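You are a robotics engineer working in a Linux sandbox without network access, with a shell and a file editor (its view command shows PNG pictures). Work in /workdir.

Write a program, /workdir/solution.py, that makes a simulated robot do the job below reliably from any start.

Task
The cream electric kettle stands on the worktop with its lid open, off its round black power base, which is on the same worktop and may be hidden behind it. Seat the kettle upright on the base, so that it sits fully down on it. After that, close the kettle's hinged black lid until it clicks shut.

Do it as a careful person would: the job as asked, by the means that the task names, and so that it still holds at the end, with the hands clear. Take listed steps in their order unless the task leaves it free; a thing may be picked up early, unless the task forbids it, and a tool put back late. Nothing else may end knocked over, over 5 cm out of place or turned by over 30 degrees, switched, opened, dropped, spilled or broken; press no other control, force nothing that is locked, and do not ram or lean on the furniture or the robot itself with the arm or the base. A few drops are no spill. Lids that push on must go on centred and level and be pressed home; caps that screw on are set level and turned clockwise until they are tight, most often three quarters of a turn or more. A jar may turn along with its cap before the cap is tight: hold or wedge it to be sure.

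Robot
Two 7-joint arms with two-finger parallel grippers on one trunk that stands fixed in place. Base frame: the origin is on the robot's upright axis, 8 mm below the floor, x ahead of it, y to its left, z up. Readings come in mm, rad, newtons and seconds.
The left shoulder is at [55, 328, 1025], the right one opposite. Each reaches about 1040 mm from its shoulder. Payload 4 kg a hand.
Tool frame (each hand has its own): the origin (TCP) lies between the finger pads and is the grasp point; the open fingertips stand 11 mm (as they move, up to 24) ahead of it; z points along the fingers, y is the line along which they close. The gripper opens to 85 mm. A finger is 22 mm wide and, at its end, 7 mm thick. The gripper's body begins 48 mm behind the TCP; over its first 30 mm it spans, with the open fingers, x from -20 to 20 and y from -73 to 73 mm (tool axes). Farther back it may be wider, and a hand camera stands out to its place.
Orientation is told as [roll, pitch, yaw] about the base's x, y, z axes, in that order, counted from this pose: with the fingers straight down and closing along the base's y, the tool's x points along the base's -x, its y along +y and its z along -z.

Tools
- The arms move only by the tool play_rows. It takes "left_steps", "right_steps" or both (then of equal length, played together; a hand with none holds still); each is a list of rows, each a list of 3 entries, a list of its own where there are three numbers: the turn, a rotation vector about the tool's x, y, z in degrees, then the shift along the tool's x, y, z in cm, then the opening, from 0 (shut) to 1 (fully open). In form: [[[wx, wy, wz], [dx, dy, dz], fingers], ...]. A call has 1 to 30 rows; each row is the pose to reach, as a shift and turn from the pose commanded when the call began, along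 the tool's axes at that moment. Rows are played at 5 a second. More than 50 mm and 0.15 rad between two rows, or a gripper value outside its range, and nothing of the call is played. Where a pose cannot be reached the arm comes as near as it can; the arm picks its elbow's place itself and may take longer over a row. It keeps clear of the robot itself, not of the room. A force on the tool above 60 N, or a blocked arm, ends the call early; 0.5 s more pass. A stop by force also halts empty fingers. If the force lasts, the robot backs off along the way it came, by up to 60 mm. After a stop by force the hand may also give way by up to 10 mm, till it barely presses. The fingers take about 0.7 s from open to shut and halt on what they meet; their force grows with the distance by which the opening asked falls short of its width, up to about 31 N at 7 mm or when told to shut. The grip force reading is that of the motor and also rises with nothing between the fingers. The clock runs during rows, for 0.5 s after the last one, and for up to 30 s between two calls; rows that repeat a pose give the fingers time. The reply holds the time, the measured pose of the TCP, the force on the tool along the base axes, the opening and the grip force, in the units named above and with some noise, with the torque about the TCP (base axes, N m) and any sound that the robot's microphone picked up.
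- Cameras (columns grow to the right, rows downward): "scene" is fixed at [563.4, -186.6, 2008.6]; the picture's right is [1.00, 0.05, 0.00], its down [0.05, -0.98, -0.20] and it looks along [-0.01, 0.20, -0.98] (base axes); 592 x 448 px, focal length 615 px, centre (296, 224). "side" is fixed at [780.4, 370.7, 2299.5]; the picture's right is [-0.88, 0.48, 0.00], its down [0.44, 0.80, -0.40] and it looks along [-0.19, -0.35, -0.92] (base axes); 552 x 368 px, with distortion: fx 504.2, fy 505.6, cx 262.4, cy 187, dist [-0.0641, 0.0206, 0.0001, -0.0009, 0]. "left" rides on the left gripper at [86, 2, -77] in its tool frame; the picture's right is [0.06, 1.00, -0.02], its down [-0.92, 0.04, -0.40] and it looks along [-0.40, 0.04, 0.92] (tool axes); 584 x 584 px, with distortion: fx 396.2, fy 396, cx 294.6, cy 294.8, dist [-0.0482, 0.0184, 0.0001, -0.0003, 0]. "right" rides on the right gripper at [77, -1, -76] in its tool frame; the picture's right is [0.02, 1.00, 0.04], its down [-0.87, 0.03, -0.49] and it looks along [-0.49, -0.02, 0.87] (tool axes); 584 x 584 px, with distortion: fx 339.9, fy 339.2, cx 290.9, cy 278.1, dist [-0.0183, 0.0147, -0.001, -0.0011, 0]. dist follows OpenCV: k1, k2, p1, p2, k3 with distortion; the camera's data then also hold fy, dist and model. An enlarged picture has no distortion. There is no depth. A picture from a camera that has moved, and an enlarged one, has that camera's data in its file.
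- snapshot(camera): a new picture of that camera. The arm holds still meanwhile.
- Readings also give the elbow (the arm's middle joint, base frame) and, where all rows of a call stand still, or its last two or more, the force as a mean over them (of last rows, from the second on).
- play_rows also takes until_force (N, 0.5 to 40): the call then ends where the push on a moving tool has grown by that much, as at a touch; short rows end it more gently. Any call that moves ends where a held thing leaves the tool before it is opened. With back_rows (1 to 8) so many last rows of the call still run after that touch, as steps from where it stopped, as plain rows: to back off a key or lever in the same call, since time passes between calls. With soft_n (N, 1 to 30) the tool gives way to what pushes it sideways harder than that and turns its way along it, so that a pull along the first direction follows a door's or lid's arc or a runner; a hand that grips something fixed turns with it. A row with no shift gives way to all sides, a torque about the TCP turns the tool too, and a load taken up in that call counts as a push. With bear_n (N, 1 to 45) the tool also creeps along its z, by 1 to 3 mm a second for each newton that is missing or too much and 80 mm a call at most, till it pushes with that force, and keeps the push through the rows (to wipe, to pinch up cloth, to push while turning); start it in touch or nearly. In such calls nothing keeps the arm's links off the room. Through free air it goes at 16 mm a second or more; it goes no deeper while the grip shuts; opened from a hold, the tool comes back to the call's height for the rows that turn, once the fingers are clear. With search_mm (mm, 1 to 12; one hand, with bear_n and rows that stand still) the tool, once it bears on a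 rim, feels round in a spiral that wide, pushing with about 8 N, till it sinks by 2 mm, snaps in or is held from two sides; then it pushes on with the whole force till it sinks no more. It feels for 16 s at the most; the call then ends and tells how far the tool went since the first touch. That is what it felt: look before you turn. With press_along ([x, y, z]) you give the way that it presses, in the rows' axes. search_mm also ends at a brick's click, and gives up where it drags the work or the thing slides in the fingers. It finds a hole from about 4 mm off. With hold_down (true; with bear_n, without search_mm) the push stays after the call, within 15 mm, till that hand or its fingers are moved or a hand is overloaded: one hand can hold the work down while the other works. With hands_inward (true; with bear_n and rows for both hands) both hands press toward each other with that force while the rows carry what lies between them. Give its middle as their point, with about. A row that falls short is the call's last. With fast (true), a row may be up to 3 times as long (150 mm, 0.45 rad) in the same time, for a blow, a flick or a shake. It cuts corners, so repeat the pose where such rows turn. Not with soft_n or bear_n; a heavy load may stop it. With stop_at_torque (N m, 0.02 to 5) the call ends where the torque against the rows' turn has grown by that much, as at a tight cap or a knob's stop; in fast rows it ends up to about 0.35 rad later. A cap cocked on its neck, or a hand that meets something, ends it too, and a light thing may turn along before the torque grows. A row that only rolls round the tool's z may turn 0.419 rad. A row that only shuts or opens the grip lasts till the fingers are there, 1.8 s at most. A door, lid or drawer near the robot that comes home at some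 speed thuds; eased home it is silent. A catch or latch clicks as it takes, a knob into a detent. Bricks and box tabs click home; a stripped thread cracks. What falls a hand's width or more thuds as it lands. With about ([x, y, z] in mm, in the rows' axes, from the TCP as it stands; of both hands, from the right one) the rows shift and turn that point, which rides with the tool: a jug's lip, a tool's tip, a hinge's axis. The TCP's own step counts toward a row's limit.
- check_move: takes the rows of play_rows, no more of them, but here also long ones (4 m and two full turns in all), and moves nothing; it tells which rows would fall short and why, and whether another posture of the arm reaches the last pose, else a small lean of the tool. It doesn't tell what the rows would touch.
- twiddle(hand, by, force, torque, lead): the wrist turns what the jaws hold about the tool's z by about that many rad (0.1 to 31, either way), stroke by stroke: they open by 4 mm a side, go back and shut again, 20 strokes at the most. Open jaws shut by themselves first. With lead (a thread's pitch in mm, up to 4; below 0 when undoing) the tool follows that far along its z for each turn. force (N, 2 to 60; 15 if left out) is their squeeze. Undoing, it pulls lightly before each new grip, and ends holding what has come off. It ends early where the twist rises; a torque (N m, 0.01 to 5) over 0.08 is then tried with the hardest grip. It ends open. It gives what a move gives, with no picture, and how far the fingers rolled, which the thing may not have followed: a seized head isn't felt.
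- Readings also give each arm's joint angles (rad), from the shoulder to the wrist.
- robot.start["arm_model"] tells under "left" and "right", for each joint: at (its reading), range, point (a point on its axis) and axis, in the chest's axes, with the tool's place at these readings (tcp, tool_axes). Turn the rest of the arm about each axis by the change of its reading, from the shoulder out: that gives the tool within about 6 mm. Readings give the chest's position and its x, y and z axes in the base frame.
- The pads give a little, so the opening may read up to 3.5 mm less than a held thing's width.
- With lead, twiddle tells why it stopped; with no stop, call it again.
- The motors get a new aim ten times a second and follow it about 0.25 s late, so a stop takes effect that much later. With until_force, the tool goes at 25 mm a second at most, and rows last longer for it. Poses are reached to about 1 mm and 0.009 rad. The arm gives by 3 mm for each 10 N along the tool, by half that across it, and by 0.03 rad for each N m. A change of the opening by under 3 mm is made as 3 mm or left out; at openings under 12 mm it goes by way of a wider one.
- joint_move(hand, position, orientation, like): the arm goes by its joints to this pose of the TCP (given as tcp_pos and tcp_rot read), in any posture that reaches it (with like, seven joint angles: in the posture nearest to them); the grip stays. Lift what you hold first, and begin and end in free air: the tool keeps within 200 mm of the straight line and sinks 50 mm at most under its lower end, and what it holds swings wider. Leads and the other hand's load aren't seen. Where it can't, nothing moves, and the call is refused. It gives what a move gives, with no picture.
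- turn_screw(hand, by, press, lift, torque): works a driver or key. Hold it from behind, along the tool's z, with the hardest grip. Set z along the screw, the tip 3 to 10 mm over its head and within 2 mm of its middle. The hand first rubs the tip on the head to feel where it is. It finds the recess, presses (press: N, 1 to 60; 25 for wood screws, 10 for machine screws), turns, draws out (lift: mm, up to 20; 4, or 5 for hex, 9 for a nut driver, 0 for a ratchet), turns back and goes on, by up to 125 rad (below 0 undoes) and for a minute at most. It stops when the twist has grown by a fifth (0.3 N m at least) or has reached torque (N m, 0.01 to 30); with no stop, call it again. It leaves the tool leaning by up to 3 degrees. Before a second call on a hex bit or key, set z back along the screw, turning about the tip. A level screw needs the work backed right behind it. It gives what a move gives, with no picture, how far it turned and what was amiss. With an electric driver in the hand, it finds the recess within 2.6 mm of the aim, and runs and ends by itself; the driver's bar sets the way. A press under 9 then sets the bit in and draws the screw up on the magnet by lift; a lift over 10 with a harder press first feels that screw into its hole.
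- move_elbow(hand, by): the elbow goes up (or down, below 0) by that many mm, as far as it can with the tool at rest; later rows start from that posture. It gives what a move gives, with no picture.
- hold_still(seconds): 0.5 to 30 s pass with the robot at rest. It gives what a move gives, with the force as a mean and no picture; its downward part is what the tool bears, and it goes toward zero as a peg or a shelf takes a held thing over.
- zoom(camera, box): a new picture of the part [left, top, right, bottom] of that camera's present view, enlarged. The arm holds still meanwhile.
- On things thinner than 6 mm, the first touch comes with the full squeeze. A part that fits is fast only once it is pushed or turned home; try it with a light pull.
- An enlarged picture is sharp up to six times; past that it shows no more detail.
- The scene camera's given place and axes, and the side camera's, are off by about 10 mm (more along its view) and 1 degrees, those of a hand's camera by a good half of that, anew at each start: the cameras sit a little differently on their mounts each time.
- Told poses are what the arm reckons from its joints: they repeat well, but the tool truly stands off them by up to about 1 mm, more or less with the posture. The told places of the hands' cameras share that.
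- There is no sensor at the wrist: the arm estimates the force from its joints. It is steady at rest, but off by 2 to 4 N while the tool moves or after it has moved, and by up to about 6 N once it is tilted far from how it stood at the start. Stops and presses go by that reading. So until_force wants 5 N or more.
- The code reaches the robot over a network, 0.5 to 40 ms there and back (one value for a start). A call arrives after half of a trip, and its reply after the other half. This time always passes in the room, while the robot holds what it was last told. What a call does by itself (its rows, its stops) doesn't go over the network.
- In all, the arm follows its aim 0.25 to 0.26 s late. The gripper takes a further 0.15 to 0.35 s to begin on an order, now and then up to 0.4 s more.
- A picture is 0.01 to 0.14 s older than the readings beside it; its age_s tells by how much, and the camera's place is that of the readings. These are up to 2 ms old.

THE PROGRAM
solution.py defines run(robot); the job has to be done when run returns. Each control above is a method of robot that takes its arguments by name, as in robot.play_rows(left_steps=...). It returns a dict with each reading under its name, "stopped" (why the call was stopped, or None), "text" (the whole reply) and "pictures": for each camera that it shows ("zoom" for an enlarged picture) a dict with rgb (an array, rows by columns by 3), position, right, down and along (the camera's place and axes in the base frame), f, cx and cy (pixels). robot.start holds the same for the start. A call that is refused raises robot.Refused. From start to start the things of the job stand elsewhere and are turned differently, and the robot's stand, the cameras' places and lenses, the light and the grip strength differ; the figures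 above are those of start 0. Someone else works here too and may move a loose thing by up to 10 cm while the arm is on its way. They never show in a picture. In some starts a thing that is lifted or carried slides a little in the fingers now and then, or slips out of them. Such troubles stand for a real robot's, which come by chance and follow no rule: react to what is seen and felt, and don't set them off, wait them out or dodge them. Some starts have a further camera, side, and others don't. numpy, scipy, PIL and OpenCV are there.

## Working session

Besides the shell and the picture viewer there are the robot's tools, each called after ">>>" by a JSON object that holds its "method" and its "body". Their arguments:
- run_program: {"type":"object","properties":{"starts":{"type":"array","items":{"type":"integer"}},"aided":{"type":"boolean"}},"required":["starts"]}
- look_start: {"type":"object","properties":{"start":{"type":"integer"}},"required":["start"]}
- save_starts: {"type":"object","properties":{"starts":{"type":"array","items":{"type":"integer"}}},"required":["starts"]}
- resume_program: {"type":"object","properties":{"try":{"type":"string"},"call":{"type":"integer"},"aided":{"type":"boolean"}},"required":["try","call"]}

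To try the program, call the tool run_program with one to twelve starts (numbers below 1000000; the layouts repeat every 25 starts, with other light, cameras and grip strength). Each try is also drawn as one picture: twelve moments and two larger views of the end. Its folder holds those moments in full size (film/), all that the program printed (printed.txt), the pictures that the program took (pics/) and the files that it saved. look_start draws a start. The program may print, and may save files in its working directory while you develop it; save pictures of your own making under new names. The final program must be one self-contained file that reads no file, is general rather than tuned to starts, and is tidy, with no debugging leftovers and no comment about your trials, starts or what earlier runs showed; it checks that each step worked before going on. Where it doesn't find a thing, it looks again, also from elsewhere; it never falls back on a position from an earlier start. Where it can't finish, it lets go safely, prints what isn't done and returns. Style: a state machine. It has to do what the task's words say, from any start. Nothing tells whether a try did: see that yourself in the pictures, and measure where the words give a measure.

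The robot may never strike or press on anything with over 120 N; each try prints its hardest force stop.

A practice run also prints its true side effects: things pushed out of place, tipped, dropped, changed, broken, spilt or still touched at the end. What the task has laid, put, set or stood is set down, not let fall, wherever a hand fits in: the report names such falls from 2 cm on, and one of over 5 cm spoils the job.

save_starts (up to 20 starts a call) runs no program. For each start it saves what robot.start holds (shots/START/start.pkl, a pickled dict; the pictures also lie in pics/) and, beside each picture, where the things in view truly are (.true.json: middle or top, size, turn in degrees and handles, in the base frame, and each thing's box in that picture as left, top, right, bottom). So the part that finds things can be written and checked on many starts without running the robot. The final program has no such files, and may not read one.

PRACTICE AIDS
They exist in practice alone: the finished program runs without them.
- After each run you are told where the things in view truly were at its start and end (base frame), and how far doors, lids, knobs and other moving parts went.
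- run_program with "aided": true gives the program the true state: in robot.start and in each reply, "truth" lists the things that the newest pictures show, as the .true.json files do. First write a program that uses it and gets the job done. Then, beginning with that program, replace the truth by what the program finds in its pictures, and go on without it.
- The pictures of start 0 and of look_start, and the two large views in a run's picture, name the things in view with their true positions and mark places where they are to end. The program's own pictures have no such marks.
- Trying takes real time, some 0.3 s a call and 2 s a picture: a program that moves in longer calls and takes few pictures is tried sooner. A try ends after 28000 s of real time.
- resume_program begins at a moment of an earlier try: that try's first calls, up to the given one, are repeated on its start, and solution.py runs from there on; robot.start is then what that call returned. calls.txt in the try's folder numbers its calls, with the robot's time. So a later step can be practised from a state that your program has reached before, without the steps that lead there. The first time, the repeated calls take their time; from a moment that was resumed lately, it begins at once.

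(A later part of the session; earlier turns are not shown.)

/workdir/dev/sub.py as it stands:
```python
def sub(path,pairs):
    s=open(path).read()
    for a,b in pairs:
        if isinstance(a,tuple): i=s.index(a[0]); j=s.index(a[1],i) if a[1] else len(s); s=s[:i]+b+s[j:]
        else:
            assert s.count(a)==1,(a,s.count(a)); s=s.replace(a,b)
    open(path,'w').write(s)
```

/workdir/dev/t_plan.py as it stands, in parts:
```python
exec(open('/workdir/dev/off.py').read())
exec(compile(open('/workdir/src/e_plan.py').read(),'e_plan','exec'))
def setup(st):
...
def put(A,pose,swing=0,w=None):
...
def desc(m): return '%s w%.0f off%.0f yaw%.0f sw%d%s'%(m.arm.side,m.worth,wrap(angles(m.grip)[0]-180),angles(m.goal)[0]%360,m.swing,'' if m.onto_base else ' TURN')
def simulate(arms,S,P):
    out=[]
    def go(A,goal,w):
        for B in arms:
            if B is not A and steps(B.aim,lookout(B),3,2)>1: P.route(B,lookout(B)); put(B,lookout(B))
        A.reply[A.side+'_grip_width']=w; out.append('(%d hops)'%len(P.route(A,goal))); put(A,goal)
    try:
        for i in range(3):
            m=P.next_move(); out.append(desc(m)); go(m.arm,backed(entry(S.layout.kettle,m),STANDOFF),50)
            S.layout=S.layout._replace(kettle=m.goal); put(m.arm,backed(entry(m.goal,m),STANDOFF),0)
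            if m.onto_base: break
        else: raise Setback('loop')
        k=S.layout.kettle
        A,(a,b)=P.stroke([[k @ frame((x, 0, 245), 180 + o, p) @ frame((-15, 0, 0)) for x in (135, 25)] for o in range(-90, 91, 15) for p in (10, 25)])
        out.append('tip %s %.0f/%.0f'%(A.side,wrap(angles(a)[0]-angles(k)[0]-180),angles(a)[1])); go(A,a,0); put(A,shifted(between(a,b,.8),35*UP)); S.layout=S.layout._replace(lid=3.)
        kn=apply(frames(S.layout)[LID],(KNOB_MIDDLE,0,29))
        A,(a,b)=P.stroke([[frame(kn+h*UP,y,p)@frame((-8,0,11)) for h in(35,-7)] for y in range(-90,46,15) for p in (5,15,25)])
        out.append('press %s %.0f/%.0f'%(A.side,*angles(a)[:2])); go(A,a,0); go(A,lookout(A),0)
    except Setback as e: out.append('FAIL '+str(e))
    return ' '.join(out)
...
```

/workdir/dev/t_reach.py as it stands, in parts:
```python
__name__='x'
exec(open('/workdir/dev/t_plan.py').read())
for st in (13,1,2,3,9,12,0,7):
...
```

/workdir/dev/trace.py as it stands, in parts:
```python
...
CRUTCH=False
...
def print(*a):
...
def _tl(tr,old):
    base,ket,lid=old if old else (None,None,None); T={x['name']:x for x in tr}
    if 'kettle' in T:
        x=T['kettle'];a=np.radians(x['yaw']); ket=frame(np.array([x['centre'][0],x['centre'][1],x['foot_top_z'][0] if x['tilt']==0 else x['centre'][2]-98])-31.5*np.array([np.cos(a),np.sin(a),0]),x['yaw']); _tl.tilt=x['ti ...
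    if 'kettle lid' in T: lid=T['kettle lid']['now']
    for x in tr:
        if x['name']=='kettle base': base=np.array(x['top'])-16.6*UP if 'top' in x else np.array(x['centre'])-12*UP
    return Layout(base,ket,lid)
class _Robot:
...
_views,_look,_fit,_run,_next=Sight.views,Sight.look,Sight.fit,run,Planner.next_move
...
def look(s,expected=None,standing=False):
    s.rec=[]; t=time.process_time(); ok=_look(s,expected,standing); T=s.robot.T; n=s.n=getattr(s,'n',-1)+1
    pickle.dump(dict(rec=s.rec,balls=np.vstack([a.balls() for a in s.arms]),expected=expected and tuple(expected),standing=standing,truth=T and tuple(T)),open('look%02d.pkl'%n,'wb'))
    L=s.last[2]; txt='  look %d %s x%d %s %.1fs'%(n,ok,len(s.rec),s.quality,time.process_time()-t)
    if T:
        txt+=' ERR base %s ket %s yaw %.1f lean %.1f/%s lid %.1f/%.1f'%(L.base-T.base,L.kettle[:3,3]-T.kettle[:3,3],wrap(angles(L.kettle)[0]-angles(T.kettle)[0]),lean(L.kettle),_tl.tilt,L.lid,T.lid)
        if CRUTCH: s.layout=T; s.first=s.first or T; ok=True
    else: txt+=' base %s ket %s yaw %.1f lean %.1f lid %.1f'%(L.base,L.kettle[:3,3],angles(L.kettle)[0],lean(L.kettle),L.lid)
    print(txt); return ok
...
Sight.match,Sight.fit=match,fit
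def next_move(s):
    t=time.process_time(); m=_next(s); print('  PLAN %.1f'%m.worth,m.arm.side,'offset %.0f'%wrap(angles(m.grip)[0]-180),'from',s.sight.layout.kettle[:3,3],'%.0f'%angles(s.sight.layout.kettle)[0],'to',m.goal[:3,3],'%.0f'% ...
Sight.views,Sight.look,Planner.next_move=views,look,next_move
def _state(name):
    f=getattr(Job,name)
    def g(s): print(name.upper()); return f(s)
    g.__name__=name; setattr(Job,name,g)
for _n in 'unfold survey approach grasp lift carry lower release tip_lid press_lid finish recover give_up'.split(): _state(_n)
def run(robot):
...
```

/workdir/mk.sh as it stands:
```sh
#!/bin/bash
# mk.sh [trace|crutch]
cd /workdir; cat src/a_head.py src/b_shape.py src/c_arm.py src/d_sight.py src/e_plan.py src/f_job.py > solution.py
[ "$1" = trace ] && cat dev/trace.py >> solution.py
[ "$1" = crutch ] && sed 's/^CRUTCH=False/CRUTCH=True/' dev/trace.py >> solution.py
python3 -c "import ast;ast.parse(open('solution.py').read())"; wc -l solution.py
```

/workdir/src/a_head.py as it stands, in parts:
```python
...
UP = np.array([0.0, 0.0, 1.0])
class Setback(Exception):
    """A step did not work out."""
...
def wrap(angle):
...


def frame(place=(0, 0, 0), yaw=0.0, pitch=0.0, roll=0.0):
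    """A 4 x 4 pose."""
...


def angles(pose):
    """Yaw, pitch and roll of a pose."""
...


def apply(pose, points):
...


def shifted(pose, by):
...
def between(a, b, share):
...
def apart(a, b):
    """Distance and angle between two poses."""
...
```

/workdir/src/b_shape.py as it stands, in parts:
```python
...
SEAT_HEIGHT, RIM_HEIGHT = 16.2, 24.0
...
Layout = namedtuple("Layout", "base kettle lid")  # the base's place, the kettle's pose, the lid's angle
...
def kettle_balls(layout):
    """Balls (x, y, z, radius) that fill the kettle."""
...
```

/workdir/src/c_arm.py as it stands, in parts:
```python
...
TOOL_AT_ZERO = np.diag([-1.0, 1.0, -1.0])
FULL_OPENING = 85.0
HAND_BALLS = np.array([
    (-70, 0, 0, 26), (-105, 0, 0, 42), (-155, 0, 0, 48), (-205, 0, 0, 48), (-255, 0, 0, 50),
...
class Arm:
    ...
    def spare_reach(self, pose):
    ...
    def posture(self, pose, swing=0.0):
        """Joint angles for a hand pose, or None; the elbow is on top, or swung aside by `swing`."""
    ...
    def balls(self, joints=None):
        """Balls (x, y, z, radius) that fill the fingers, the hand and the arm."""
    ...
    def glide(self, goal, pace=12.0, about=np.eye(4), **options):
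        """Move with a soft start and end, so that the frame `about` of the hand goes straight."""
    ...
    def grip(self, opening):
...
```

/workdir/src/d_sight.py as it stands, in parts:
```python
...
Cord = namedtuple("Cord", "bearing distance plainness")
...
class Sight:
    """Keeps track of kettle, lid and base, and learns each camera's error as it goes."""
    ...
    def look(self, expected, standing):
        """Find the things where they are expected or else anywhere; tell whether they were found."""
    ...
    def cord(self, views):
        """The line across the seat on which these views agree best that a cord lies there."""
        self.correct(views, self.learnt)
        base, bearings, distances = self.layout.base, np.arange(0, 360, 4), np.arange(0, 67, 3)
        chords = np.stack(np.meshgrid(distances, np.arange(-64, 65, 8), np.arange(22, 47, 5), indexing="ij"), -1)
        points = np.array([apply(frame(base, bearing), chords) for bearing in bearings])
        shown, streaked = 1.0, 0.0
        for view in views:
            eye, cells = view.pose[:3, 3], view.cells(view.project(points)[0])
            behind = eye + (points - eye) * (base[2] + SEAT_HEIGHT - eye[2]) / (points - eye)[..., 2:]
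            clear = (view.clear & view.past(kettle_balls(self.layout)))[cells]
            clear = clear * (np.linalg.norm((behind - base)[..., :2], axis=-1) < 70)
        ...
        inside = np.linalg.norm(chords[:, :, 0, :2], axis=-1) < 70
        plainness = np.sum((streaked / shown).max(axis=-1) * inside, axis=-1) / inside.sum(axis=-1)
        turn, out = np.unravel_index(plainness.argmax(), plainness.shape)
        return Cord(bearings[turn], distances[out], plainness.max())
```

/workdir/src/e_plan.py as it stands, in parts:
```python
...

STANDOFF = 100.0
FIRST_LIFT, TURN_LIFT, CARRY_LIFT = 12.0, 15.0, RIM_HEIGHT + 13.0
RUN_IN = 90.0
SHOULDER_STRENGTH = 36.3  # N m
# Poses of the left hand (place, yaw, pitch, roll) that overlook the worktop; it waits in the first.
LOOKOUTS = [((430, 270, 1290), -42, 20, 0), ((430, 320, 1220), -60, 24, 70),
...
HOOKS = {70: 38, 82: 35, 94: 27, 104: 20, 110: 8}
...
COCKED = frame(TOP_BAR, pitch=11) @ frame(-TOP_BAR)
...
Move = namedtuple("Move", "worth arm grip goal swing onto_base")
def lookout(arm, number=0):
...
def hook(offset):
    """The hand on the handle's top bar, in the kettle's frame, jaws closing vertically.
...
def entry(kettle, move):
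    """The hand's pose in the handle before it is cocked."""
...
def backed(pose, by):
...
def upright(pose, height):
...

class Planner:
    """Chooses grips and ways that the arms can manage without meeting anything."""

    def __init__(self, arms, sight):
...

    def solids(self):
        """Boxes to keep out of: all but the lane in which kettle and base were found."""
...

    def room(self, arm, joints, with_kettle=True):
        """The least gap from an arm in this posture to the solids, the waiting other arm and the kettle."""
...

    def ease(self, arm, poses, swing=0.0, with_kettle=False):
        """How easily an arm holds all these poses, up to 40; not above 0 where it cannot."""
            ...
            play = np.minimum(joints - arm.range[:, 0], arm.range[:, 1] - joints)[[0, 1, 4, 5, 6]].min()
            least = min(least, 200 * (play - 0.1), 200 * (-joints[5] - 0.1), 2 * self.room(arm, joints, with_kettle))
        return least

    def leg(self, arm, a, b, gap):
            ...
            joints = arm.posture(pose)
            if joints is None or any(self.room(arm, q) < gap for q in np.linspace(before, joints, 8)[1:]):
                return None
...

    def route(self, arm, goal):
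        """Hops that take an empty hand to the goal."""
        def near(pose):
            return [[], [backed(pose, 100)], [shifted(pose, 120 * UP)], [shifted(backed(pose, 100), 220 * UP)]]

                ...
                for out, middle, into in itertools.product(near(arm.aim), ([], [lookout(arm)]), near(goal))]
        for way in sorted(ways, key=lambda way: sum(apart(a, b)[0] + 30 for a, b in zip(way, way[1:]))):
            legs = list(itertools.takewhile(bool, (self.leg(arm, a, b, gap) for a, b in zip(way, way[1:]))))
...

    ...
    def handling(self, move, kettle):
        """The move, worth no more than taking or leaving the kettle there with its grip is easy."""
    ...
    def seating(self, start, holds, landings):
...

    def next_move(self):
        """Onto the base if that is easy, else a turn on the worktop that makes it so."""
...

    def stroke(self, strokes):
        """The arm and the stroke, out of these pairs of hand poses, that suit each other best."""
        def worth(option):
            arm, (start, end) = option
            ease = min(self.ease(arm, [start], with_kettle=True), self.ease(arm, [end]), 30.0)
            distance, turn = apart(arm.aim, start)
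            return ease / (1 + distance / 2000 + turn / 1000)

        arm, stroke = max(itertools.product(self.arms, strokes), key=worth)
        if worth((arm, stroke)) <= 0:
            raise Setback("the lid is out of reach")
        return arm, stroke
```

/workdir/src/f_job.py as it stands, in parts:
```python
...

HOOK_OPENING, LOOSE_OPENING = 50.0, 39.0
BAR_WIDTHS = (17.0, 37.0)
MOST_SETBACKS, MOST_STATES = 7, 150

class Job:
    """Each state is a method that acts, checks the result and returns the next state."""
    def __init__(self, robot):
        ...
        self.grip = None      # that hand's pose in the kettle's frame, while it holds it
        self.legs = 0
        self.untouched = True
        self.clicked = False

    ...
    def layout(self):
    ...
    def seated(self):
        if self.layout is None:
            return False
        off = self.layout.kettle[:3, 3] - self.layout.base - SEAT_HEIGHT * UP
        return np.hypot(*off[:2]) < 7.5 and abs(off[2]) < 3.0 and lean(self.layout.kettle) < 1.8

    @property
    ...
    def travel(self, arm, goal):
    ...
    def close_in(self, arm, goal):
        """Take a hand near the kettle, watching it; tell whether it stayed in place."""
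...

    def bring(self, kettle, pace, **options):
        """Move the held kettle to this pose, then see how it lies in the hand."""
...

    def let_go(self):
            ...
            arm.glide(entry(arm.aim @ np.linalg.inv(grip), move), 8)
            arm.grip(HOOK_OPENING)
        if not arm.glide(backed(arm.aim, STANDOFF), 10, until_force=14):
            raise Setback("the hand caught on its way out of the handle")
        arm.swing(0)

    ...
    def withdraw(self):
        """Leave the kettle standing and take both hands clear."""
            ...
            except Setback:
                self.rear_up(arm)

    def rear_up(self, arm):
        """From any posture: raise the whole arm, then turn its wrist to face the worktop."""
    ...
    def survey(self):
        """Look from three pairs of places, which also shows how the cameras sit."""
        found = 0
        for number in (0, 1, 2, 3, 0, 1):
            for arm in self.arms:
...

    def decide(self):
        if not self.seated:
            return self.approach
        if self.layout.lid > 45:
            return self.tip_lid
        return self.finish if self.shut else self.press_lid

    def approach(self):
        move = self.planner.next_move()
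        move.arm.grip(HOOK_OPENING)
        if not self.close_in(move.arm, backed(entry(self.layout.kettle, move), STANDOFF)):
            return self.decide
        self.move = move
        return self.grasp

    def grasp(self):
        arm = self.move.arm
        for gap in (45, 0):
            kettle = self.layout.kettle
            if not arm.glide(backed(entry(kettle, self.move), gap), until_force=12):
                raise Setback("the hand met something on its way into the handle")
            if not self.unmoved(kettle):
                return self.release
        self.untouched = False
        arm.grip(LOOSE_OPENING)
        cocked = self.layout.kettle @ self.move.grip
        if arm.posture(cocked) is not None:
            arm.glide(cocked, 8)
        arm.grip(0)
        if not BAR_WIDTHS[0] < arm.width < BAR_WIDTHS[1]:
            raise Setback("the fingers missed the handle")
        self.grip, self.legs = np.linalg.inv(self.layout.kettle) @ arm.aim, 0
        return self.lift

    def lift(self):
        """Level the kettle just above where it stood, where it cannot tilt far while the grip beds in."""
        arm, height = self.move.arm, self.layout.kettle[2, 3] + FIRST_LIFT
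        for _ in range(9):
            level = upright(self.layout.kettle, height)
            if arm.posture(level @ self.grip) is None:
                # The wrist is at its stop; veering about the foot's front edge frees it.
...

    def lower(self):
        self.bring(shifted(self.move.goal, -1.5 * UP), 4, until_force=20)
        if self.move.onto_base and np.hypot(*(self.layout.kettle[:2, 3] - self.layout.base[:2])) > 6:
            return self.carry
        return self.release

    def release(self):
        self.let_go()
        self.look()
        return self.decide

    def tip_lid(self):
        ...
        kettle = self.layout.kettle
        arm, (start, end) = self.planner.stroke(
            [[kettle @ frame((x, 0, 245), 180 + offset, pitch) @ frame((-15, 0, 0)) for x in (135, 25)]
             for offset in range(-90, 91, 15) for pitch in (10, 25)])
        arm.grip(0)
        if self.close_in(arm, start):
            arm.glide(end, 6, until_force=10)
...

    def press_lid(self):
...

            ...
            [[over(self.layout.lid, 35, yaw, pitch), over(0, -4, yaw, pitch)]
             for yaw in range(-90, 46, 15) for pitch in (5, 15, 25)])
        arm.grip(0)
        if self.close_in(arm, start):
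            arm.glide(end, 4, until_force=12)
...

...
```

```bash
cd /workdir && export OMP_NUM_THREADS=1 && python3 - <<'E'
exec(open('dev/sub.py').read())
sub('src/d_sight.py',[("/ inside.sum(axis=-1)\n","/ (inside.sum(axis=-1) + 6)\n")])
sub('src/e_plan.py',[(("    def stroke(",None),'''    def stroke(self, strokes):
        """The arm and the row of hand poses that suit each other best; only the last may touch the kettle."""
        def worth(option):
            arm, poses = option
            ease = min(self.ease(arm, poses[:-1], with_kettle=True), self.ease(arm, poses[-1:]), 30.0)
            distance, turn = apart(arm.aim, poses[0])
            return ease / (1 + distance / 2000 + turn / 1000)

        best = max(itertools.product(self.arms, strokes), key=worth)
        if worth(best) <= 0:
            raise Setback("neither arm can reach there")
        return best


''')])
sub('src/f_job.py',[
("HOOK_OPENING, LOOSE_OPENING = 50.0, 39.0\nBAR_WIDTHS = (17.0, 37.0)\n","HOOK_OPENING, LOOSE_OPENING, CORD_OPENING = 50.0, 39.0, 34.0\nBAR_WIDTHS, CORD_WIDTHS = (17.0, 37.0), (1.2, 12.0)\nPLAIN_CORD, MOST_CLEARINGS = 0.35, 4\n"),
("        self.legs = 0\n        self.untouched","        self.cord = None\n        self.legs = self.clearings = 0\n        self.untouched"),
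('''            self.rear_up(arm)
        return self.survey
''','''            arm.grip(HOOK_OPENING)
            self.rear_up(arm)
        return self.survey
'''),
(("        found = 0\n","    def decide("),'''        seen = []
        for number in (0, 1, 2, 3, 0, 1):
            for arm in self.arms:
                self.travel(arm, lookout(arm, number))
            if self.sight.look(self.layout, self.untouched):
                seen.append(self.sight.last_views)
            if len(seen) == 3:
                self.cord = self.sight.cord(sum(seen, []))
                in_the_way = self.cord.plainness > PLAIN_CORD and self.clearings < MOST_CLEARINGS
                return self.clear_cord if in_the_way else self.decide
        raise Setback("kettle or base was not found")

    def clear_cord(self):
        """Scoop up the cord that lies across the seat, pinch it and lay it down beside the base."""
        def hand(out, along, height, turn, opening):
            """The hand with the tip of its lower pad at this place."""
            tip = frame(apply(seat, (out, along * to_wall, height)), *turn[:2])
            return tip @ frame((-FINGER_LENGTH, 0, opening / 2), roll=turn[2])

        self.clearings += 1
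        seat, middle = frame(self.layout.base, self.cord.bearing), self.cord.distance
        to_wall, facing = np.sign(seat[0, 1]), np.sign(-seat[0, 0])
        before, beyond = np.minimum(middle + facing * np.array([20, -15]), 64)
        way = [(before, 0, 80, CORD_OPENING), (before, 0, 23, CORD_OPENING), (beyond, 0, 23, CORD_OPENING),
               (beyond, 0, 40, 0), (122 - 7 * facing, 20, 36, 0), (122 - 7 * facing, 20, 14, 0)]
        across = wrap(self.cord.bearing + 90 * (1 + facing))
        arm, (above, down, under, up, beside, laid) = self.planner.stroke(
            [[hand(*place, turn, opening) for *place, opening in way]
             for turn in itertools.product(across + np.arange(-24, 25, 8), (28, 36, 44), (90, -90))])
        arm.grip(CORD_OPENING)
        if self.close_in(arm, above):
            arm.glide(down, 8, until_force=8)
            self.look()
            arm.glide(under, 5, until_force=8)
            self.look()
            arm.grip(0)
            self.look()
            if CORD_WIDTHS[0] < arm.width < CORD_WIDTHS[1]:
                for pose in (up, beside, laid):
                    arm.glide(pose, 6, until_force=10)
                    self.look()
                arm.grip(14)
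                self.look()
            arm.glide(backed(arm.aim, 60), 8)
            self.look()
        self.withdraw()
        return self.survey

'''),
])
sub('src/c_arm.py',[("FULL_OPENING = 85.0\n","FULL_OPENING, FINGER_LENGTH = 85.0, 23.5  # the latter from the TCP, with the jaws nearly shut\n")])
s=open('dev/trace.py').read()
s=s.replace("'unfold survey ","'unfold survey clear_cord ")
s=s.replace("def _state(name):","_cord=Sight.cord\ndef cord(s,v):\n    c=_cord(s,v); print('  PLAN cord %d %d %.2f'%c); return c\nSight.cord=cord\ndef _state(name):")
s=s.replace("        if x['name']=='kettle base': base=","        if x['name']=='kettle base': _tl.byaw=x['yaw']; base=").replace("        if CRUTCH:","        txt+=' byaw %s %s'%(_tl.byaw,T.base[:2])\n        if CRUTCH:")
open('dev/trace.py','w').write(s)
E
cat > dev/t_cordplan.py <<'E'
__name__='x'
exec(open('/workdir/dev/t_plan.py').read())
exec(compile(open('/workdir/src/f_job.py').read(),'f_job','exec'))
class Stop(Exception): pass
for st in map(int,sys.argv[1:]):
  o=[]
  for br,d in ((124,36),(100,15),(140,50),(300,20)):
    arms,S,P=setup(st); J=Job.__new__(Job); J.arms,J.sight,J.planner,J.clearings=arms,S,P,0; J.cord=Cord(br,d,1)
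    for A in arms: put(A,lookout(A,2),w=50); A.grip=lambda w:None
    def ci(arm,goal): raise Stop('%s %s %d hops'%(arm.side,angles(goal).round(),len(P.route(arm,goal))))
    J.close_in=ci
    try: J.clear_cord()
    except (Stop,Setback) as e: o.append(str(e))
  print(st,o)
E
python3 dev/t_cordplan.py 13 1 2 3 9 12 0 7
```

```text
13 ['neither arm can reach there', 'neither arm can reach there', 'neither arm can reach there', 'neither arm can reach there']
1 ['neither arm can reach there', 'neither arm can reach there', 'neither arm can reach there', 'neither arm can reach there']
2 ['left [-32.  36.  90.] 8 hops', 'neither arm can reach there', 'the left arm has no free way', 'neither arm can reach there']
3 ['neither arm can reach there', 'neither arm can reach there', 'neither arm can reach there', 'neither arm can reach there']
9 ['neither arm can reach there', 'neither arm can reach there', 'left [-56.  36.  90.] 8 hops', 'neither arm can reach there']
12 ['left [-40.  44.  90.] 8 hops', 'neither arm can reach there', 'left [-48.  44.  90.] 8 hops', 'neither arm can reach there']
0 ['neither arm can reach there', 'neither arm can reach there', 'neither arm can reach there', 'neither arm can reach there']
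7 ['neither arm can reach there', 'neither arm can reach there', 'neither arm can reach there', 'neither arm can reach there']
```

```bash
cd /workdir && export OMP_NUM_THREADS=1 && cat > dev/t_why3.py <<'E'
__name__='x'
exec(open('/workdir/dev/t_plan.py').read())
def why(P,A,pose):
    q=A.posture(pose)
    if q is None: return 'R%.0f'%A.spare_reach(pose)
    b=A.balls(q); g=[np.linalg.norm(b[:,:3]-np.clip(b[:,:3],lo,hi),axis=1)-b[:,3] for lo,hi in P.solids()]
    K=kettle_balls(S.layout); g.append(np.min(np.linalg.norm(b[:,None,:3]-K[:,:3],axis=2)-K[:,3],axis=1)-b[:,3]); g=np.array(g); i=np.unravel_index(g.argmin(),g.shape)
    return 'R%.0f q%s s%d b%d %.0f'%(A.spare_reach(pose),q[4:],*i,g.min())
arms,S,P=setup(int(sys.argv[1])); A=arms[0]; put(A,lookout(A),w=34); A.range=A.range*1.1
seat=frame(S.layout.base,124)
for roll in (90,-90):
 for yaw in (-64,-56,-48,-40):
  for p in (28,44):
    print(roll,yaw,p,' | '.join(why(P,A,frame(apply(seat,pl),yaw,p)@frame((-23.5,0,o/2),roll=roll)) for *pl,o in [(21,0,23,34),(115,-20,14,0)]))
E
python3 dev/t_why3.py 13
```

```text
90 -64 28 R31 q[ 2.  -1.1  0. ] s3 b14 -22 | R64 q[ 1.9 -1.1  0.3] s0 b17 6
90 -64 44 R-8 | R35 q[ 2.3 -1.2 -0.1] s3 b14 2
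90 -56 28 R65 q[ 1.9 -0.9  0.1] s5 b17 -14 | R102 q[ 1.8 -1.   0.3] s0 b17 2
90 -56 44 R18 q[ 2.4 -1.1 -0.5] s5 b17 -18 | R65 q[ 2.3 -1.  -0.1] s1 b4 14
90 -48 28 R95 q[ 1.8 -0.7  0.2] s5 b17 -24 | R137 q[ 1.7 -0.8  0.4] s0 b17 1
90 -48 44 R40 q[ 2.5 -0.9 -0.5] s5 b17 -17 | R91 q[ 2.3 -0.8 -0.2] s1 b4 14
90 -40 28 R121 q[ 1.6 -0.5  0.3] s5 b17 -22 | R167 q[ 1.5 -0.7  0.6] s0 b17 0
90 -40 44 R59 q[ 2.5 -0.7 -0.7] s5 b15 -12 | R115 q[ 2.3 -0.6 -0.3] s1 b4 14
-90 -64 28 R31 q[ 2.  -1.1 -3.1] s3 b16 -26 | R64 q[ 1.9 -1.1 -2.9] s3 b17 -28
-90 -64 44 R-8 | R35 q[ 2.3 -1.2  3. ] s3 b17 -28
-90 -56 28 R65 q[ 1.9 -0.9 -3. ] s3 b17 -16 | R102 q[ 1.8 -1.  -2.8] s3 b17 -18
-90 -56 44 R18 q[ 2.4 -1.1  2.7] s3 b16 -19 | R65 q[ 2.3 -1.   3. ] s3 b17 -28
-90 -48 28 R95 q[ 1.8 -0.7 -3. ] s3 b17 -18 | R137 q[ 1.7 -0.8 -2.7] s3 b17 -0
-90 -48 44 R40 q[ 2.5 -0.9  2.6] s3 b16 -5 | R91 q[ 2.3 -0.8  2.9] s3 b17 -12
-90 -40 28 R121 q[ 1.6 -0.5 -2.9] s3 b17 -17 | R167 q[ 1.5 -0.7 -2.6] s1 b0 8
-90 -40 44 R59 q[ 2.5 -0.7  2.5] s3 b17 -4 | R115 q[ 2.3 -0.6  2.9] s3 b17 4
```

```bash
cd /workdir && export OMP_NUM_THREADS=1 && sed -e 's/^    for A in arms: put(A,lookout(A,2),w=50)/    S.layout=S.layout._replace(kettle=frame(S.layout.kettle[:3,3]+SH,YAW))\n&/' -e 's/^for st in map(int,sys.argv\[1:\]):/YAW=float(sys.argv[1]); SH=eval(sys.argv[2])\nfor st in map(int,sys.argv[3:]):/' -e 's/o.append(str(e))/o.append(str(e).replace("neither arm can reach there","-"))/' dev/t_cordplan.py > dev/t_cordplan2.py; (python3 dev/t_cordplan2.py 90 '(0,0,0)' 13 1 2 3 9 12 0 7 > /tmp/a.txt &) ; python3 dev/t_cordplan2.py 120 '(-20,-40,0)' 13 1 2 3 9 12 0 7; sleep 3; cat /tmp/a.txt
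```

```text
13 ['left [-32.  44.  90.] 8 hops', '-', 'the left arm has no free way', 'left [-44.  28.  90.] 8 hops']
1 ['left [-40.  44.  90.] 6 hops', '-', 'left [-48.  44.  90.] 7 hops', '-']
2 ['left [-32.  36.  90.] 7 hops', '-', 'left [-32.  44.  90.] 7 hops', '-']
3 ['left [-32.  28.  90.] 6 hops', '-', '-', '-']
9 ['the left arm has no free way', '-', 'the left arm has no free way', '-']
12 ['the left arm has no free way', '-', 'the left arm has no free way', '-']
0 ['left [-40.  44.  90.] 7 hops', '-', 'left [-48.  44.  90.] 7 hops', 'left [-44.  28.  90.] 8 hops']
7 ['-', '-', '-', '-']
13 ['the left arm has no free way', '-', 'the left arm has no free way', '-']
1 ['left [-48.  44.  90.] 8 hops', '-', 'the left arm has no free way', '-']
2 ['left [-32.  36.  90.] 8 hops', '-', 'the left arm has no free way', '-']
3 ['-', '-', '-', '-']
9 ['the left arm has no free way', '-', 'the left arm has no free way', '-']
12 ['the left arm has no free way', '-', 'the left arm has no free way', '-']
0 ['-', '-', '-', '-']
7 ['-', '-', '-', '-']
```

```bash
cd /workdir && export OMP_NUM_THREADS=1 && python3 - <<'E'
s=open('dev/t_why3.py').read().split('arms,S,P=')[0]
exec(s)
arms,S,P=setup(13); A=arms[0]; put(A,lookout(A),w=34)
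S.layout=S.layout._replace(kettle=frame(S.layout.kettle[:3,3],90))
seat=frame(S.layout.base,124)
g=frame(apply(seat,(56,0,80)),-40,44)@frame((-23.5,0,17),roll=90)
for n,p in dict(goal=g,back=backed(g,100),up=shifted(g,120*UP),both=shifted(backed(g,100),220*UP),look=lookout(A)).items():
    print(n,why(P,A,p),' --- ',' | '.join(why(P,A,between(p,lookout(A),s)) for s in (.25,.5,.75)))
E
```

```text
goal R65 q[ 2.5 -0.8 -0.7] s5 b16 9  ---  R164 q[ 2.2 -0.7 -0.7] s5 b17 -33 | R243 q[ 2.  -0.7 -0.8] s5 b4 4 | R294 q[ 1.9 -1.  -1.1] s5 b4 57
back R92 q[ 2.5 -0.8 -0.6] s5 b17 -9  ---  R173 q[ 2.3 -0.8 -0.7] s5 b17 -23 | R240 q[ 2.1 -0.8 -0.9] s5 b4 28 | R286 q[ 2.  -1.1 -1.2] s5 b4 76
up R17 q[ 2.7 -1.1 -0.9] s5 b16 18  ---  R118 q[ 2.4 -0.8 -1. ] s5 b17 1 | R205 q[ 2.2 -0.8 -1.1] s5 b4 3 | R271 q[ 2.  -1.  -1.3] s5 b4 62
both R-32  ---  R68 q[ 2.5 -1.2 -1.2] s5 b4 65 | R160 q[ 2.3 -1.1 -1.3] s5 b4 66 | R242 q[ 2.1 -1.1 -1.4] s5 b4 97
look R309 q[ 1.9 -1.4 -1.5] s5 b0 171  ---  R309 q[ 1.9 -1.4 -1.5] s5 b0 171 | R309 q[ 1.9 -1.4 -1.5] s5 b0 171 | R309 q[ 1.9 -1.4 -1.5] s5 b0 171
```

```bash
cd /workdir && export OMP_NUM_THREADS=1 && python3 - <<'E'
exec(open('dev/sub.py').read())
sub('src/e_plan.py',[
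(("    def room(","    def ease("),'''    def room(self, arm, joints, layout):
        """The least gap from an arm in this posture to the solids, the other arm and the layout's kettle."""
        balls = arm.balls(joints)
        others = [waiting for other, waiting in self.waiting.items() if other is not arm]
        gaps = [np.linalg.norm(balls[:, :3] - np.clip(balls[:, :3], low, high), axis=1) - balls[:, 3]
                for low, high in self.solids()]
        return min(np.min(gaps), ball_gap(balls, np.vstack(others + ([kettle_balls(layout)] if layout else []))))

'''),
("swing=0.0, with_kettle=False):","swing=0.0, layout=None):"),
("self.room(arm, joints, with_kettle))","self.room(arm, joints, layout))"),
("            if joints is None or any(self.room(arm, q) < gap for q in np.linspace(before, joints, 8)[1:]):",
 "            if joints is None or any(self.room(arm, posture, self.sight.layout) < gap\n                                     for posture in np.linspace(before, joints, 8)[1:]):"),
(("        def near(pose):","        for way in sorted("),'''        def exits(pose):
            return [[], [backed(pose, 100)], [shifted(pose, 120 * UP)], [shifted(backed(pose, 100), 220 * UP)],
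                    [shifted(pose, (-60, 90 * arm.sign, 110)), shifted(pose, (-200, 190 * arm.sign, 170))]]

        joints = arm.posture(goal)
        if joints is None:
            raise Setback("the %s arm cannot reach its goal" % arm.side)
        gap = min(28.0, *[self.room(arm, posture, self.sight.layout) for posture in (arm.joints, joints)]) - 3
        ways = [[arm.aim] + out + middle + into[::-1] + [goal]
                for out, middle, into in itertools.product(exits(arm.aim), ([], [lookout(arm)]), exits(goal))]
'''),
("class Planner:",'''def ball_gap(a, b):
    return np.min(np.linalg.norm(a[:, None, :3] - b[:, :3], axis=2) - a[:, 3:] - b[:, 3])


def cord_strokes(base, cord):
    """Rows of hand poses that scoop a cord up from the seat and lay it beside the base."""
    seat = frame(base, cord.bearing)
    to_wall, near_side = np.sign(seat[0, 1]), np.sign(seat[1, 0])
    before, beyond = np.minimum(cord.distance + near_side * np.array([20, -15]), 64)
    beside = 122 - 7 * near_side, 20 * to_wall
    # Places of the lower pad's tip, each with the hand's opening.
    way = [(before, 0, 80, CORD_OPENING), (before, 0, 23, CORD_OPENING), (beyond, 0, 23, CORD_OPENING),
           (beyond, 0, 40, 0), (*beside, 36, 0), (*beside, 14, 0)]
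    strokes = []
    for slant, pitch, flip in itertools.product(range(-40, 41, 10), (28, 36, 44), (0, 180)):
        yaw = cord.bearing + 90 * (1 + near_side) + slant
        roll = flip + 90 + np.degrees(np.arctan(np.tan(np.radians(slant)) * np.sin(np.radians(pitch))))
        strokes.append([frame(apply(seat, tip), yaw, pitch, roll)
                        @ frame((-FINGER_LENGTH, opening / (-2 if flip else 2), 0)) for *tip, opening in way])
    return strokes


class Planner:'''),
("STANDOFF = 100.0\n","HOOK_OPENING, LOOSE_OPENING, CORD_OPENING = 50.0, 39.0, 34.0\nSTANDOFF = 100.0\n"),
(("    def next_move(",None),'''    def next_move(self, keep_free=None):
        """Onto the base if that is easy, else a turn on the worktop that makes it so.

        With balls to keep free, always a turn, and one that takes the kettle out of them.
        """
        base, start, lid = self.sight.layout
        holds = [Move(worth, arm, COCKED @ hook(side * offset), None, 0, False)
                 for arm in self.arms for offset, worth in HOOKS.items() for side in (1, -1)]
        landings = [self.landings(hold) for hold in holds]
        options = [self.seating(start, holds, landings) if keep_free is None else None]
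        if options[0] is None or options[0].worth < 15:
            picks = [self.handling(hold, start) for hold in holds]
            shifts = [(0, 0, 0)] if keep_free is None else [(0, 0, 0), ASIDE]
            for yaw, shift in itertools.product(range(75, 226, 15), shifts):
                turned = frame(self.turning_place() + shift, yaw)
                turn = self.best(start, [self.handling(pick._replace(goal=turned), turned)
                                         for pick in picks if pick.worth > 0])
                after = turn and self.seating(turned, holds, landings)
                gap = np.inf if keep_free is None else ball_gap(keep_free, kettle_balls(Layout(base, turned, lid)))
                if after and gap > 0:
                    options.append(turn._replace(worth=0.5 * min(turn.worth, after.worth, gap) + 0.1 * after.worth))
        if not any(options):
            raise Setback("handle or base is out of reach")
        return max(filter(None, options), key=lambda move: move.worth)

    def turning_place(self):
        """Where the kettle stood at first, unless the base has come too near."""
        base, kettle, _ = self.sight.layout
        free = np.linalg.norm(self.sight.first.kettle[:3, 3] - base) > 215
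        return upright(self.sight.first.kettle if free else kettle, base[2])[:3, 3]

    def stroke(self, strokes, layout):
        """The arm and the row of hand poses that suit each other best, or None.

        Only a row's last pose may touch the layout's kettle.
        """
        def worth(option):
            arm, poses = option
            ease = min(self.ease(arm, poses[:-1], layout=layout), self.ease(arm, poses[-1:]), 30.0)
            distance, turn = apart(arm.aim, poses[0])
            return ease / (1 + distance / 2000 + turn / 1000)

        best = max(itertools.product(self.arms, strokes), key=worth)
        return best if worth(best) > 0 else None


'''),
("RUN_IN = 90.0\n","RUN_IN = 90.0\nASIDE = (-15.0, -30.0, 0.0)  # how far the kettle may be put aside to let a hand reach the base\n"),
])
sub('src/f_job.py',[
("HOOK_OPENING, LOOSE_OPENING, CORD_OPENING = 50.0, 39.0, 34.0\n",""),
("        self.cord = None\n        self.legs = self.clearings = 0\n","        self.cord = None      # a cord that lies across the seat\n        self.legs = self.misfits = self.clearings = 0\n"),
(("                self.cord = self.sight.cord(","        raise Setback(\"kettle or base was not found\")\n\n    def clear"),'''                cord = self.sight.cord(sum(seen, []))
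                self.cord = cord if cord.plainness > (FAINT_CORD if self.misfits else PLAIN_CORD) else None
                return self.decide
'''),
("PLAIN_CORD, MOST_CLEARINGS = 0.35, 4\nMOST_SETBACKS, MOST_STATES = 7, 150","PLAIN_CORD, FAINT_CORD = 0.35, 0.2\nMOST_CLEARINGS, MOST_SETBACKS, MOST_STATES = 5, 7, 150"),
(("    def clear_cord(","    def grasp("),'''    def decide(self):
        if not self.seated:
            return self.clear_cord if self.cord and self.clearings < MOST_CLEARINGS else self.approach
        if self.layout.lid > 45:
            return self.tip_lid
        return self.finish if self.shut else self.press_lid

    def clear_cord(self):
        """Pinch the cord that lies across the seat, and lay it down beside the base."""
        self.clearings += 1
        stroke = self.planner.stroke(cord_strokes(self.layout.base, self.cord), self.layout)
        if stroke is None:
            return self.make_room
        arm, (above, down, under, *away) = stroke
        arm.grip(CORD_OPENING)
        if self.close_in(arm, above):
            arm.glide(down, 8, until_force=8)
            self.look()
            arm.glide(under, 5, until_force=8)
            self.look()
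            arm.grip(0)
            self.look()
            if CORD_WIDTHS[0] < arm.width < CORD_WIDTHS[1]:
                for pose in away:
                    arm.glide(pose, 6, until_force=10)
                    self.look()
            arm.grip(14)
            self.look()
            arm.glide(backed(arm.aim, 60), 8)
            self.look()
        self.withdraw()
        return self.survey

    def make_room(self):
        """Go for a turn of the kettle that lets a hand past it to the cord."""
        strokes = cord_strokes(self.layout.base, self.cord)
        aside = frame(self.planner.turning_place() + ASIDE, 180)
        stroke = self.planner.stroke(strokes, self.layout._replace(kettle=aside))
        if stroke is None:
            self.cord = None
            raise Setback("the cord on the base is out of reach")
        arm, poses = stroke
        return self.go_for(self.planner.next_move(np.vstack([arm.balls(arm.posture(pose)) for pose in poses])))

    def approach(self):
        return self.go_for(self.planner.next_move())

'''),
("    def bring(self,",'''    def go_for(self, move):
        """Take the move's hand to just before the handle; give the next state."""
        move.arm.grip(HOOK_OPENING)
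        if not self.close_in(move.arm, backed(entry(self.layout.kettle, move), STANDOFF)):
            return self.decide
        self.move = move
        return self.grasp

    def lid_stroke(self, strokes):
        """Choose an arm and a stroke for the lid, and shut that hand."""
        stroke = self.planner.stroke(strokes, self.layout)
        if stroke is None:
            raise Setback("the lid is out of reach")
        stroke[0].grip(0)
        return stroke

    def bring(self,'''),
(("    def lower(self):","    def release("),'''    def lower(self):
        self.bring(shifted(self.move.goal, -1.5 * UP), 4, until_force=20)
        off = self.layout.kettle[:3, 3] - self.layout.base - SEAT_HEIGHT * UP
        if not self.move.onto_base or (np.hypot(*off[:2]) < 6.0 and off[2] < 3.0):
            return self.release
        self.misfits += 1
        if self.misfits % 2 == 0:
            raise Setback("the kettle does not sit down on its base")
        return self.carry

'''),
('''        arm, (start, end) = self.planner.stroke(
            [[kettle''','''        arm, (start, end) = self.lid_stroke(
            [[kettle'''),
("for pitch in (10, 25)])\n        arm.grip(0)\n","for pitch in (10, 25)])\n"),
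('''        arm, (start, end) = self.planner.stroke(
            [[over''','''        arm, (start, end) = self.lid_stroke(
            [[over'''),
("for pitch in (5, 15, 25)])\n        arm.grip(0)\n","for pitch in (5, 15, 25)])\n"),
('''        if self.layout is None:
            return self.survey
        self.look()
        return self.decide
''','''        return self.survey
'''),
])
s=open('dev/trace.py').read()
s=s.replace("clear_cord ","clear_cord make_room ").replace("def next_move(s):","def next_move(s,*a):").replace("m=_next(s);","m=_next(s,*a);")
open('dev/trace.py','w').write(s)
s=open('dev/t_plan.py').read()
s=s.replace("for p in (10, 25)])","for p in (10, 25)],S.layout)").replace("for p in (5,15,25)])","for p in (5,15,25)],S.layout)")
open('dev/t_plan.py','w').write(s)
E
cat > dev/t_cordplan.py <<'E'
__name__='x'
exec(open('/workdir/dev/t_plan.py').read())
exec(compile(open('/workdir/src/f_job.py').read(),'f_job','exec'))
class Stop(Exception): pass
s=cord_strokes(np.zeros(3),Cord(124,36,1)); c=frame((0,0,0),124)[:3,1]; print('jaw.cord',max(abs(p[0][:3,1]@c) for p in s),'z',min(p[2][2,3] for p in s))
for st in map(int,sys.argv[1:]):
  for br,d in ((124,36),(100,15),(140,50),(300,20)):
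    o=[]; t=time.time()
    arms,S,P=setup(st); J=Job.__new__(Job); J.arms,J.sight,J.planner,J.clearings=arms,S,P,0; J.cord=Cord(br,d,1)
    for A in arms: put(A,lookout(A,2),w=50); A.grip=lambda w:None
    def ci(arm,goal): raise Stop('%s %s %d hops'%(arm.side,angles(goal).round(),len(P.route(arm,goal))))
    def gf(m):
        o.append(desc(m)+str((m.goal-S.first.kettle)[:2,3])); S.layout=S.layout._replace(kettle=m.goal); put(m.arm,backed(entry(m.goal,m),100)); return J.clear_cord
    J.close_in=ci; J.go_for=gf; f=J.clear_cord
    try:
        for i in range(4): f=f()
    except (Stop,Setback) as e: o.append(str(e))
    print(st,br,d,o,'%.0fs'%(time.time()-t))
E
(python3 dev/t_cordplan.py 3 9 12 > /tmp/a.txt &); python3 dev/t_cordplan.py 13 1 2; sleep 5; cat /tmp/a.txt
```

```text
jaw.cord 7.71114277692065e-16 z 47.99814166294624
13 124 36 ['left w17 off94 yaw120 sw0 TURN[-15. -30.]', 'left [-36.  44. 104.] 12 hops'] 2s
13 100 15 ['the cord on the base is out of reach'] 0s
13 140 50 ['left w17 off94 yaw120 sw0 TURN[-15. -30.]', 'left [-30.  44.  97.] 11 hops'] 2s
13 300 20 ['handle or base is out of reach'] 2s
1 124 36 ['left w17 off94 yaw90 sw0 TURN[-15. -30.]', 'left [-46.  44.  97.] 11 hops'] 2s
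1 100 15 ['the cord on the base is out of reach'] 0s
1 140 50 ['left w17 off94 yaw90 sw0 TURN[-15. -30.]', 'left [-50.  44.  83.] 11 hops'] 2s
1 300 20 ['the cord on the base is out of reach'] 0s
2 124 36 ['left [-46.  36.  96.] 8 hops'] 0s
2 100 15 ['the cord on the base is out of reach'] 0s
2 140 50 ['left [-40.  44.  90.] 8 hops'] 0s
2 300 20 ['the cord on the base is out of reach'] 0s
jaw.cord 7.71114277692065e-16 z 47.99814166294624
3 124 36 ['the cord on the base is out of reach'] 0s
3 100 15 ['the cord on the base is out of reach'] 0s
3 140 50 ['the cord on the base is out of reach'] 0s
3 300 20 ['the cord on the base is out of reach'] 0s
9 124 36 ['left w8 off110 yaw75 sw0 TURN[-15. -30.]', 'left [-36.  44. 104.] 10 hops'] 2s
9 100 15 ['the cord on the base is out of reach'] 0s
9 140 50 ['left w8 off110 yaw90 sw0 TURN[-15. -30.]', 'the left arm has no free way'] 3s
9 300 20 ['the cord on the base is out of reach'] 0s
12 124 36 ['the left arm has no free way'] 0s
12 100 15 ['the cord on the base is out of reach'] 0s
12 140 50 ['left [-50.  44.  83.] 6 hops'] 0s
12 300 20 ['the cord on the base is out of reach'] 0s
```

```bash
cd /workdir && ./mk.sh trace
```

```text
1350 solution.py
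```

>>> {"method": "run_program", "body": {"starts": [13], "aided": true}}

```text
start 13: the program ran to its end; ended at 595 s after 321 calls; force stops 8, the hardest at 76 N; side effects: kettle base was pushed out of place; kettle base cord was pushed out of place; kettle base cord is still touched; picture: runs/013_start13/film.png
truly, at the start (base frame, mm): kettle middle [651.0, 84.0, 1017.0], turned 1.0 degrees; kettle base top [891.0, 67.0, 936.0], turned -172.0 degrees; kettle lid middle [673.0, 85.0, 1176.0], turned to 82.0 degrees (shut 0.0, open 82.0); sponge middle [523.0, 265.0, 936.0]; towel warmer door middle [694.0, -361.0, 1118.0], turned to 0.0 degrees (shut 0.0, open 110.0); towel warmer switch middle [701.0, -510.0, 953.0], turned to -7.0 degrees (shut -7.0, open 7.0)
truly, at the end (base frame, mm): kettle middle [597.0, 90.0, 1017.0], turned 105.0 degrees; kettle base top [865.0, 161.0, 974.0], turned 163.0 degrees; kettle lid middle [590.0, 111.0, 1176.0], turned to 81.8 degrees (shut 0.0, open 82.0); kettle base cord middle [891.0, 204.0, 1050.0]; kettle base middle [863.0, 162.0, 969.0], turned 72.0 degrees; soap dispenser pump middle [988.0, 261.0, 1081.0], slid to -0.0 (shut 0.0, open 13.0); soap dispenser middle [987.0, 251.0, 990.0], turned -95.0 degrees; kettle switch middle [683.0, 139.0, 941.0], turned to 0.0 degrees (shut 0.0, open 14.0); kettle base plug middle [1056.0, 188.0, 1070.0], turned -89.0 degrees; towel warmer door middle [694.0, -361.0, 1118.0], turned to 0.0 degrees (shut 0.0, open 110.0); sponge middle [523.0, 265.0, 936.0]; towel warmer plug middle [1070.0, -62.0, 1069.0], turned -87.0 degrees; towel warmer cord middle [1016.0, -90.0, 948.0]; tap lever middle [972.0, 570.0, 991.0], turned to 0.0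 degrees (shut 0.0, open 40.0); dish cloth middle [850.0, -354.0, 1260.0], its own corners [[710.0, -224.0, 1261.0], [719.0, -484.0, 1261.0], [981.0, -479.0, 1260.0], [973.0, -219.0, 1262.0]], 100% lying open; tap spout middle [891.0, 626.0, 1192.0], turned to 0.0 degrees (shut 0.0, open 60.0)
truly, parts that move: kettle lid turns from 0 (shut) to 82 (open) degrees: 82 at the start, 81.8 to 82 on the way, 81.8 at the end; towel warmer door turns from 0 (shut) to 110 (open) degrees: 0 at the start, 0 to 0 on the way, 0 at the end; towel warmer switch turns from -7 (shut) to 7 (open) degrees: -7 at the start, -7 to -7 on the way, -7 at the end; kettle switch turns from 0 (shut) to 14 (open) degrees: -0 at the start, -0 to -0 on the way, 0 at the end; soap dispenser pump slides from 0 (shut) to 13 (open) mm: -0 at the start, -0 to -0 on the way, -0 at the end; tap spout turns from 0 (shut) to 60 (open) degrees: 0 at the start, 0 to 0 on the way, 0 at the end; tap lever turns from 0 (shut) to 40 (open) degrees: 0 at the start, 0 to 0 on the way, 0 at the end
  PLAN cord 116 36 0.53
  PLAN 14.6 left offset 94 from [620.9  84.4 918.3] 1 to [604.3  59.9 918.3] 105 swing 0 1.7s
Setback in clear_cord: kettle or base was not found
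  PLAN cord 124 42 0.52
Setback in clear_cord: the left arm has no free way
  PLAN cord 136 45 0.62
Setback in clear_cord: the left arm was stopped on its way
Setback in recover: the left arm was stopped on its way
Setback in recover: the left arm was stopped on its way
Setback in recover: the left arm was stopped on its way
Setback in recover: the left arm was stopped on its way
Setback in give_up: the left arm was stopped on its way
Setback in give_up: the left arm was stopped on its way
Setback in give_up: the left arm was stopped on its way
Not done: the kettle is not seated on its base.
Not done: the lid has not clicked shut.
```

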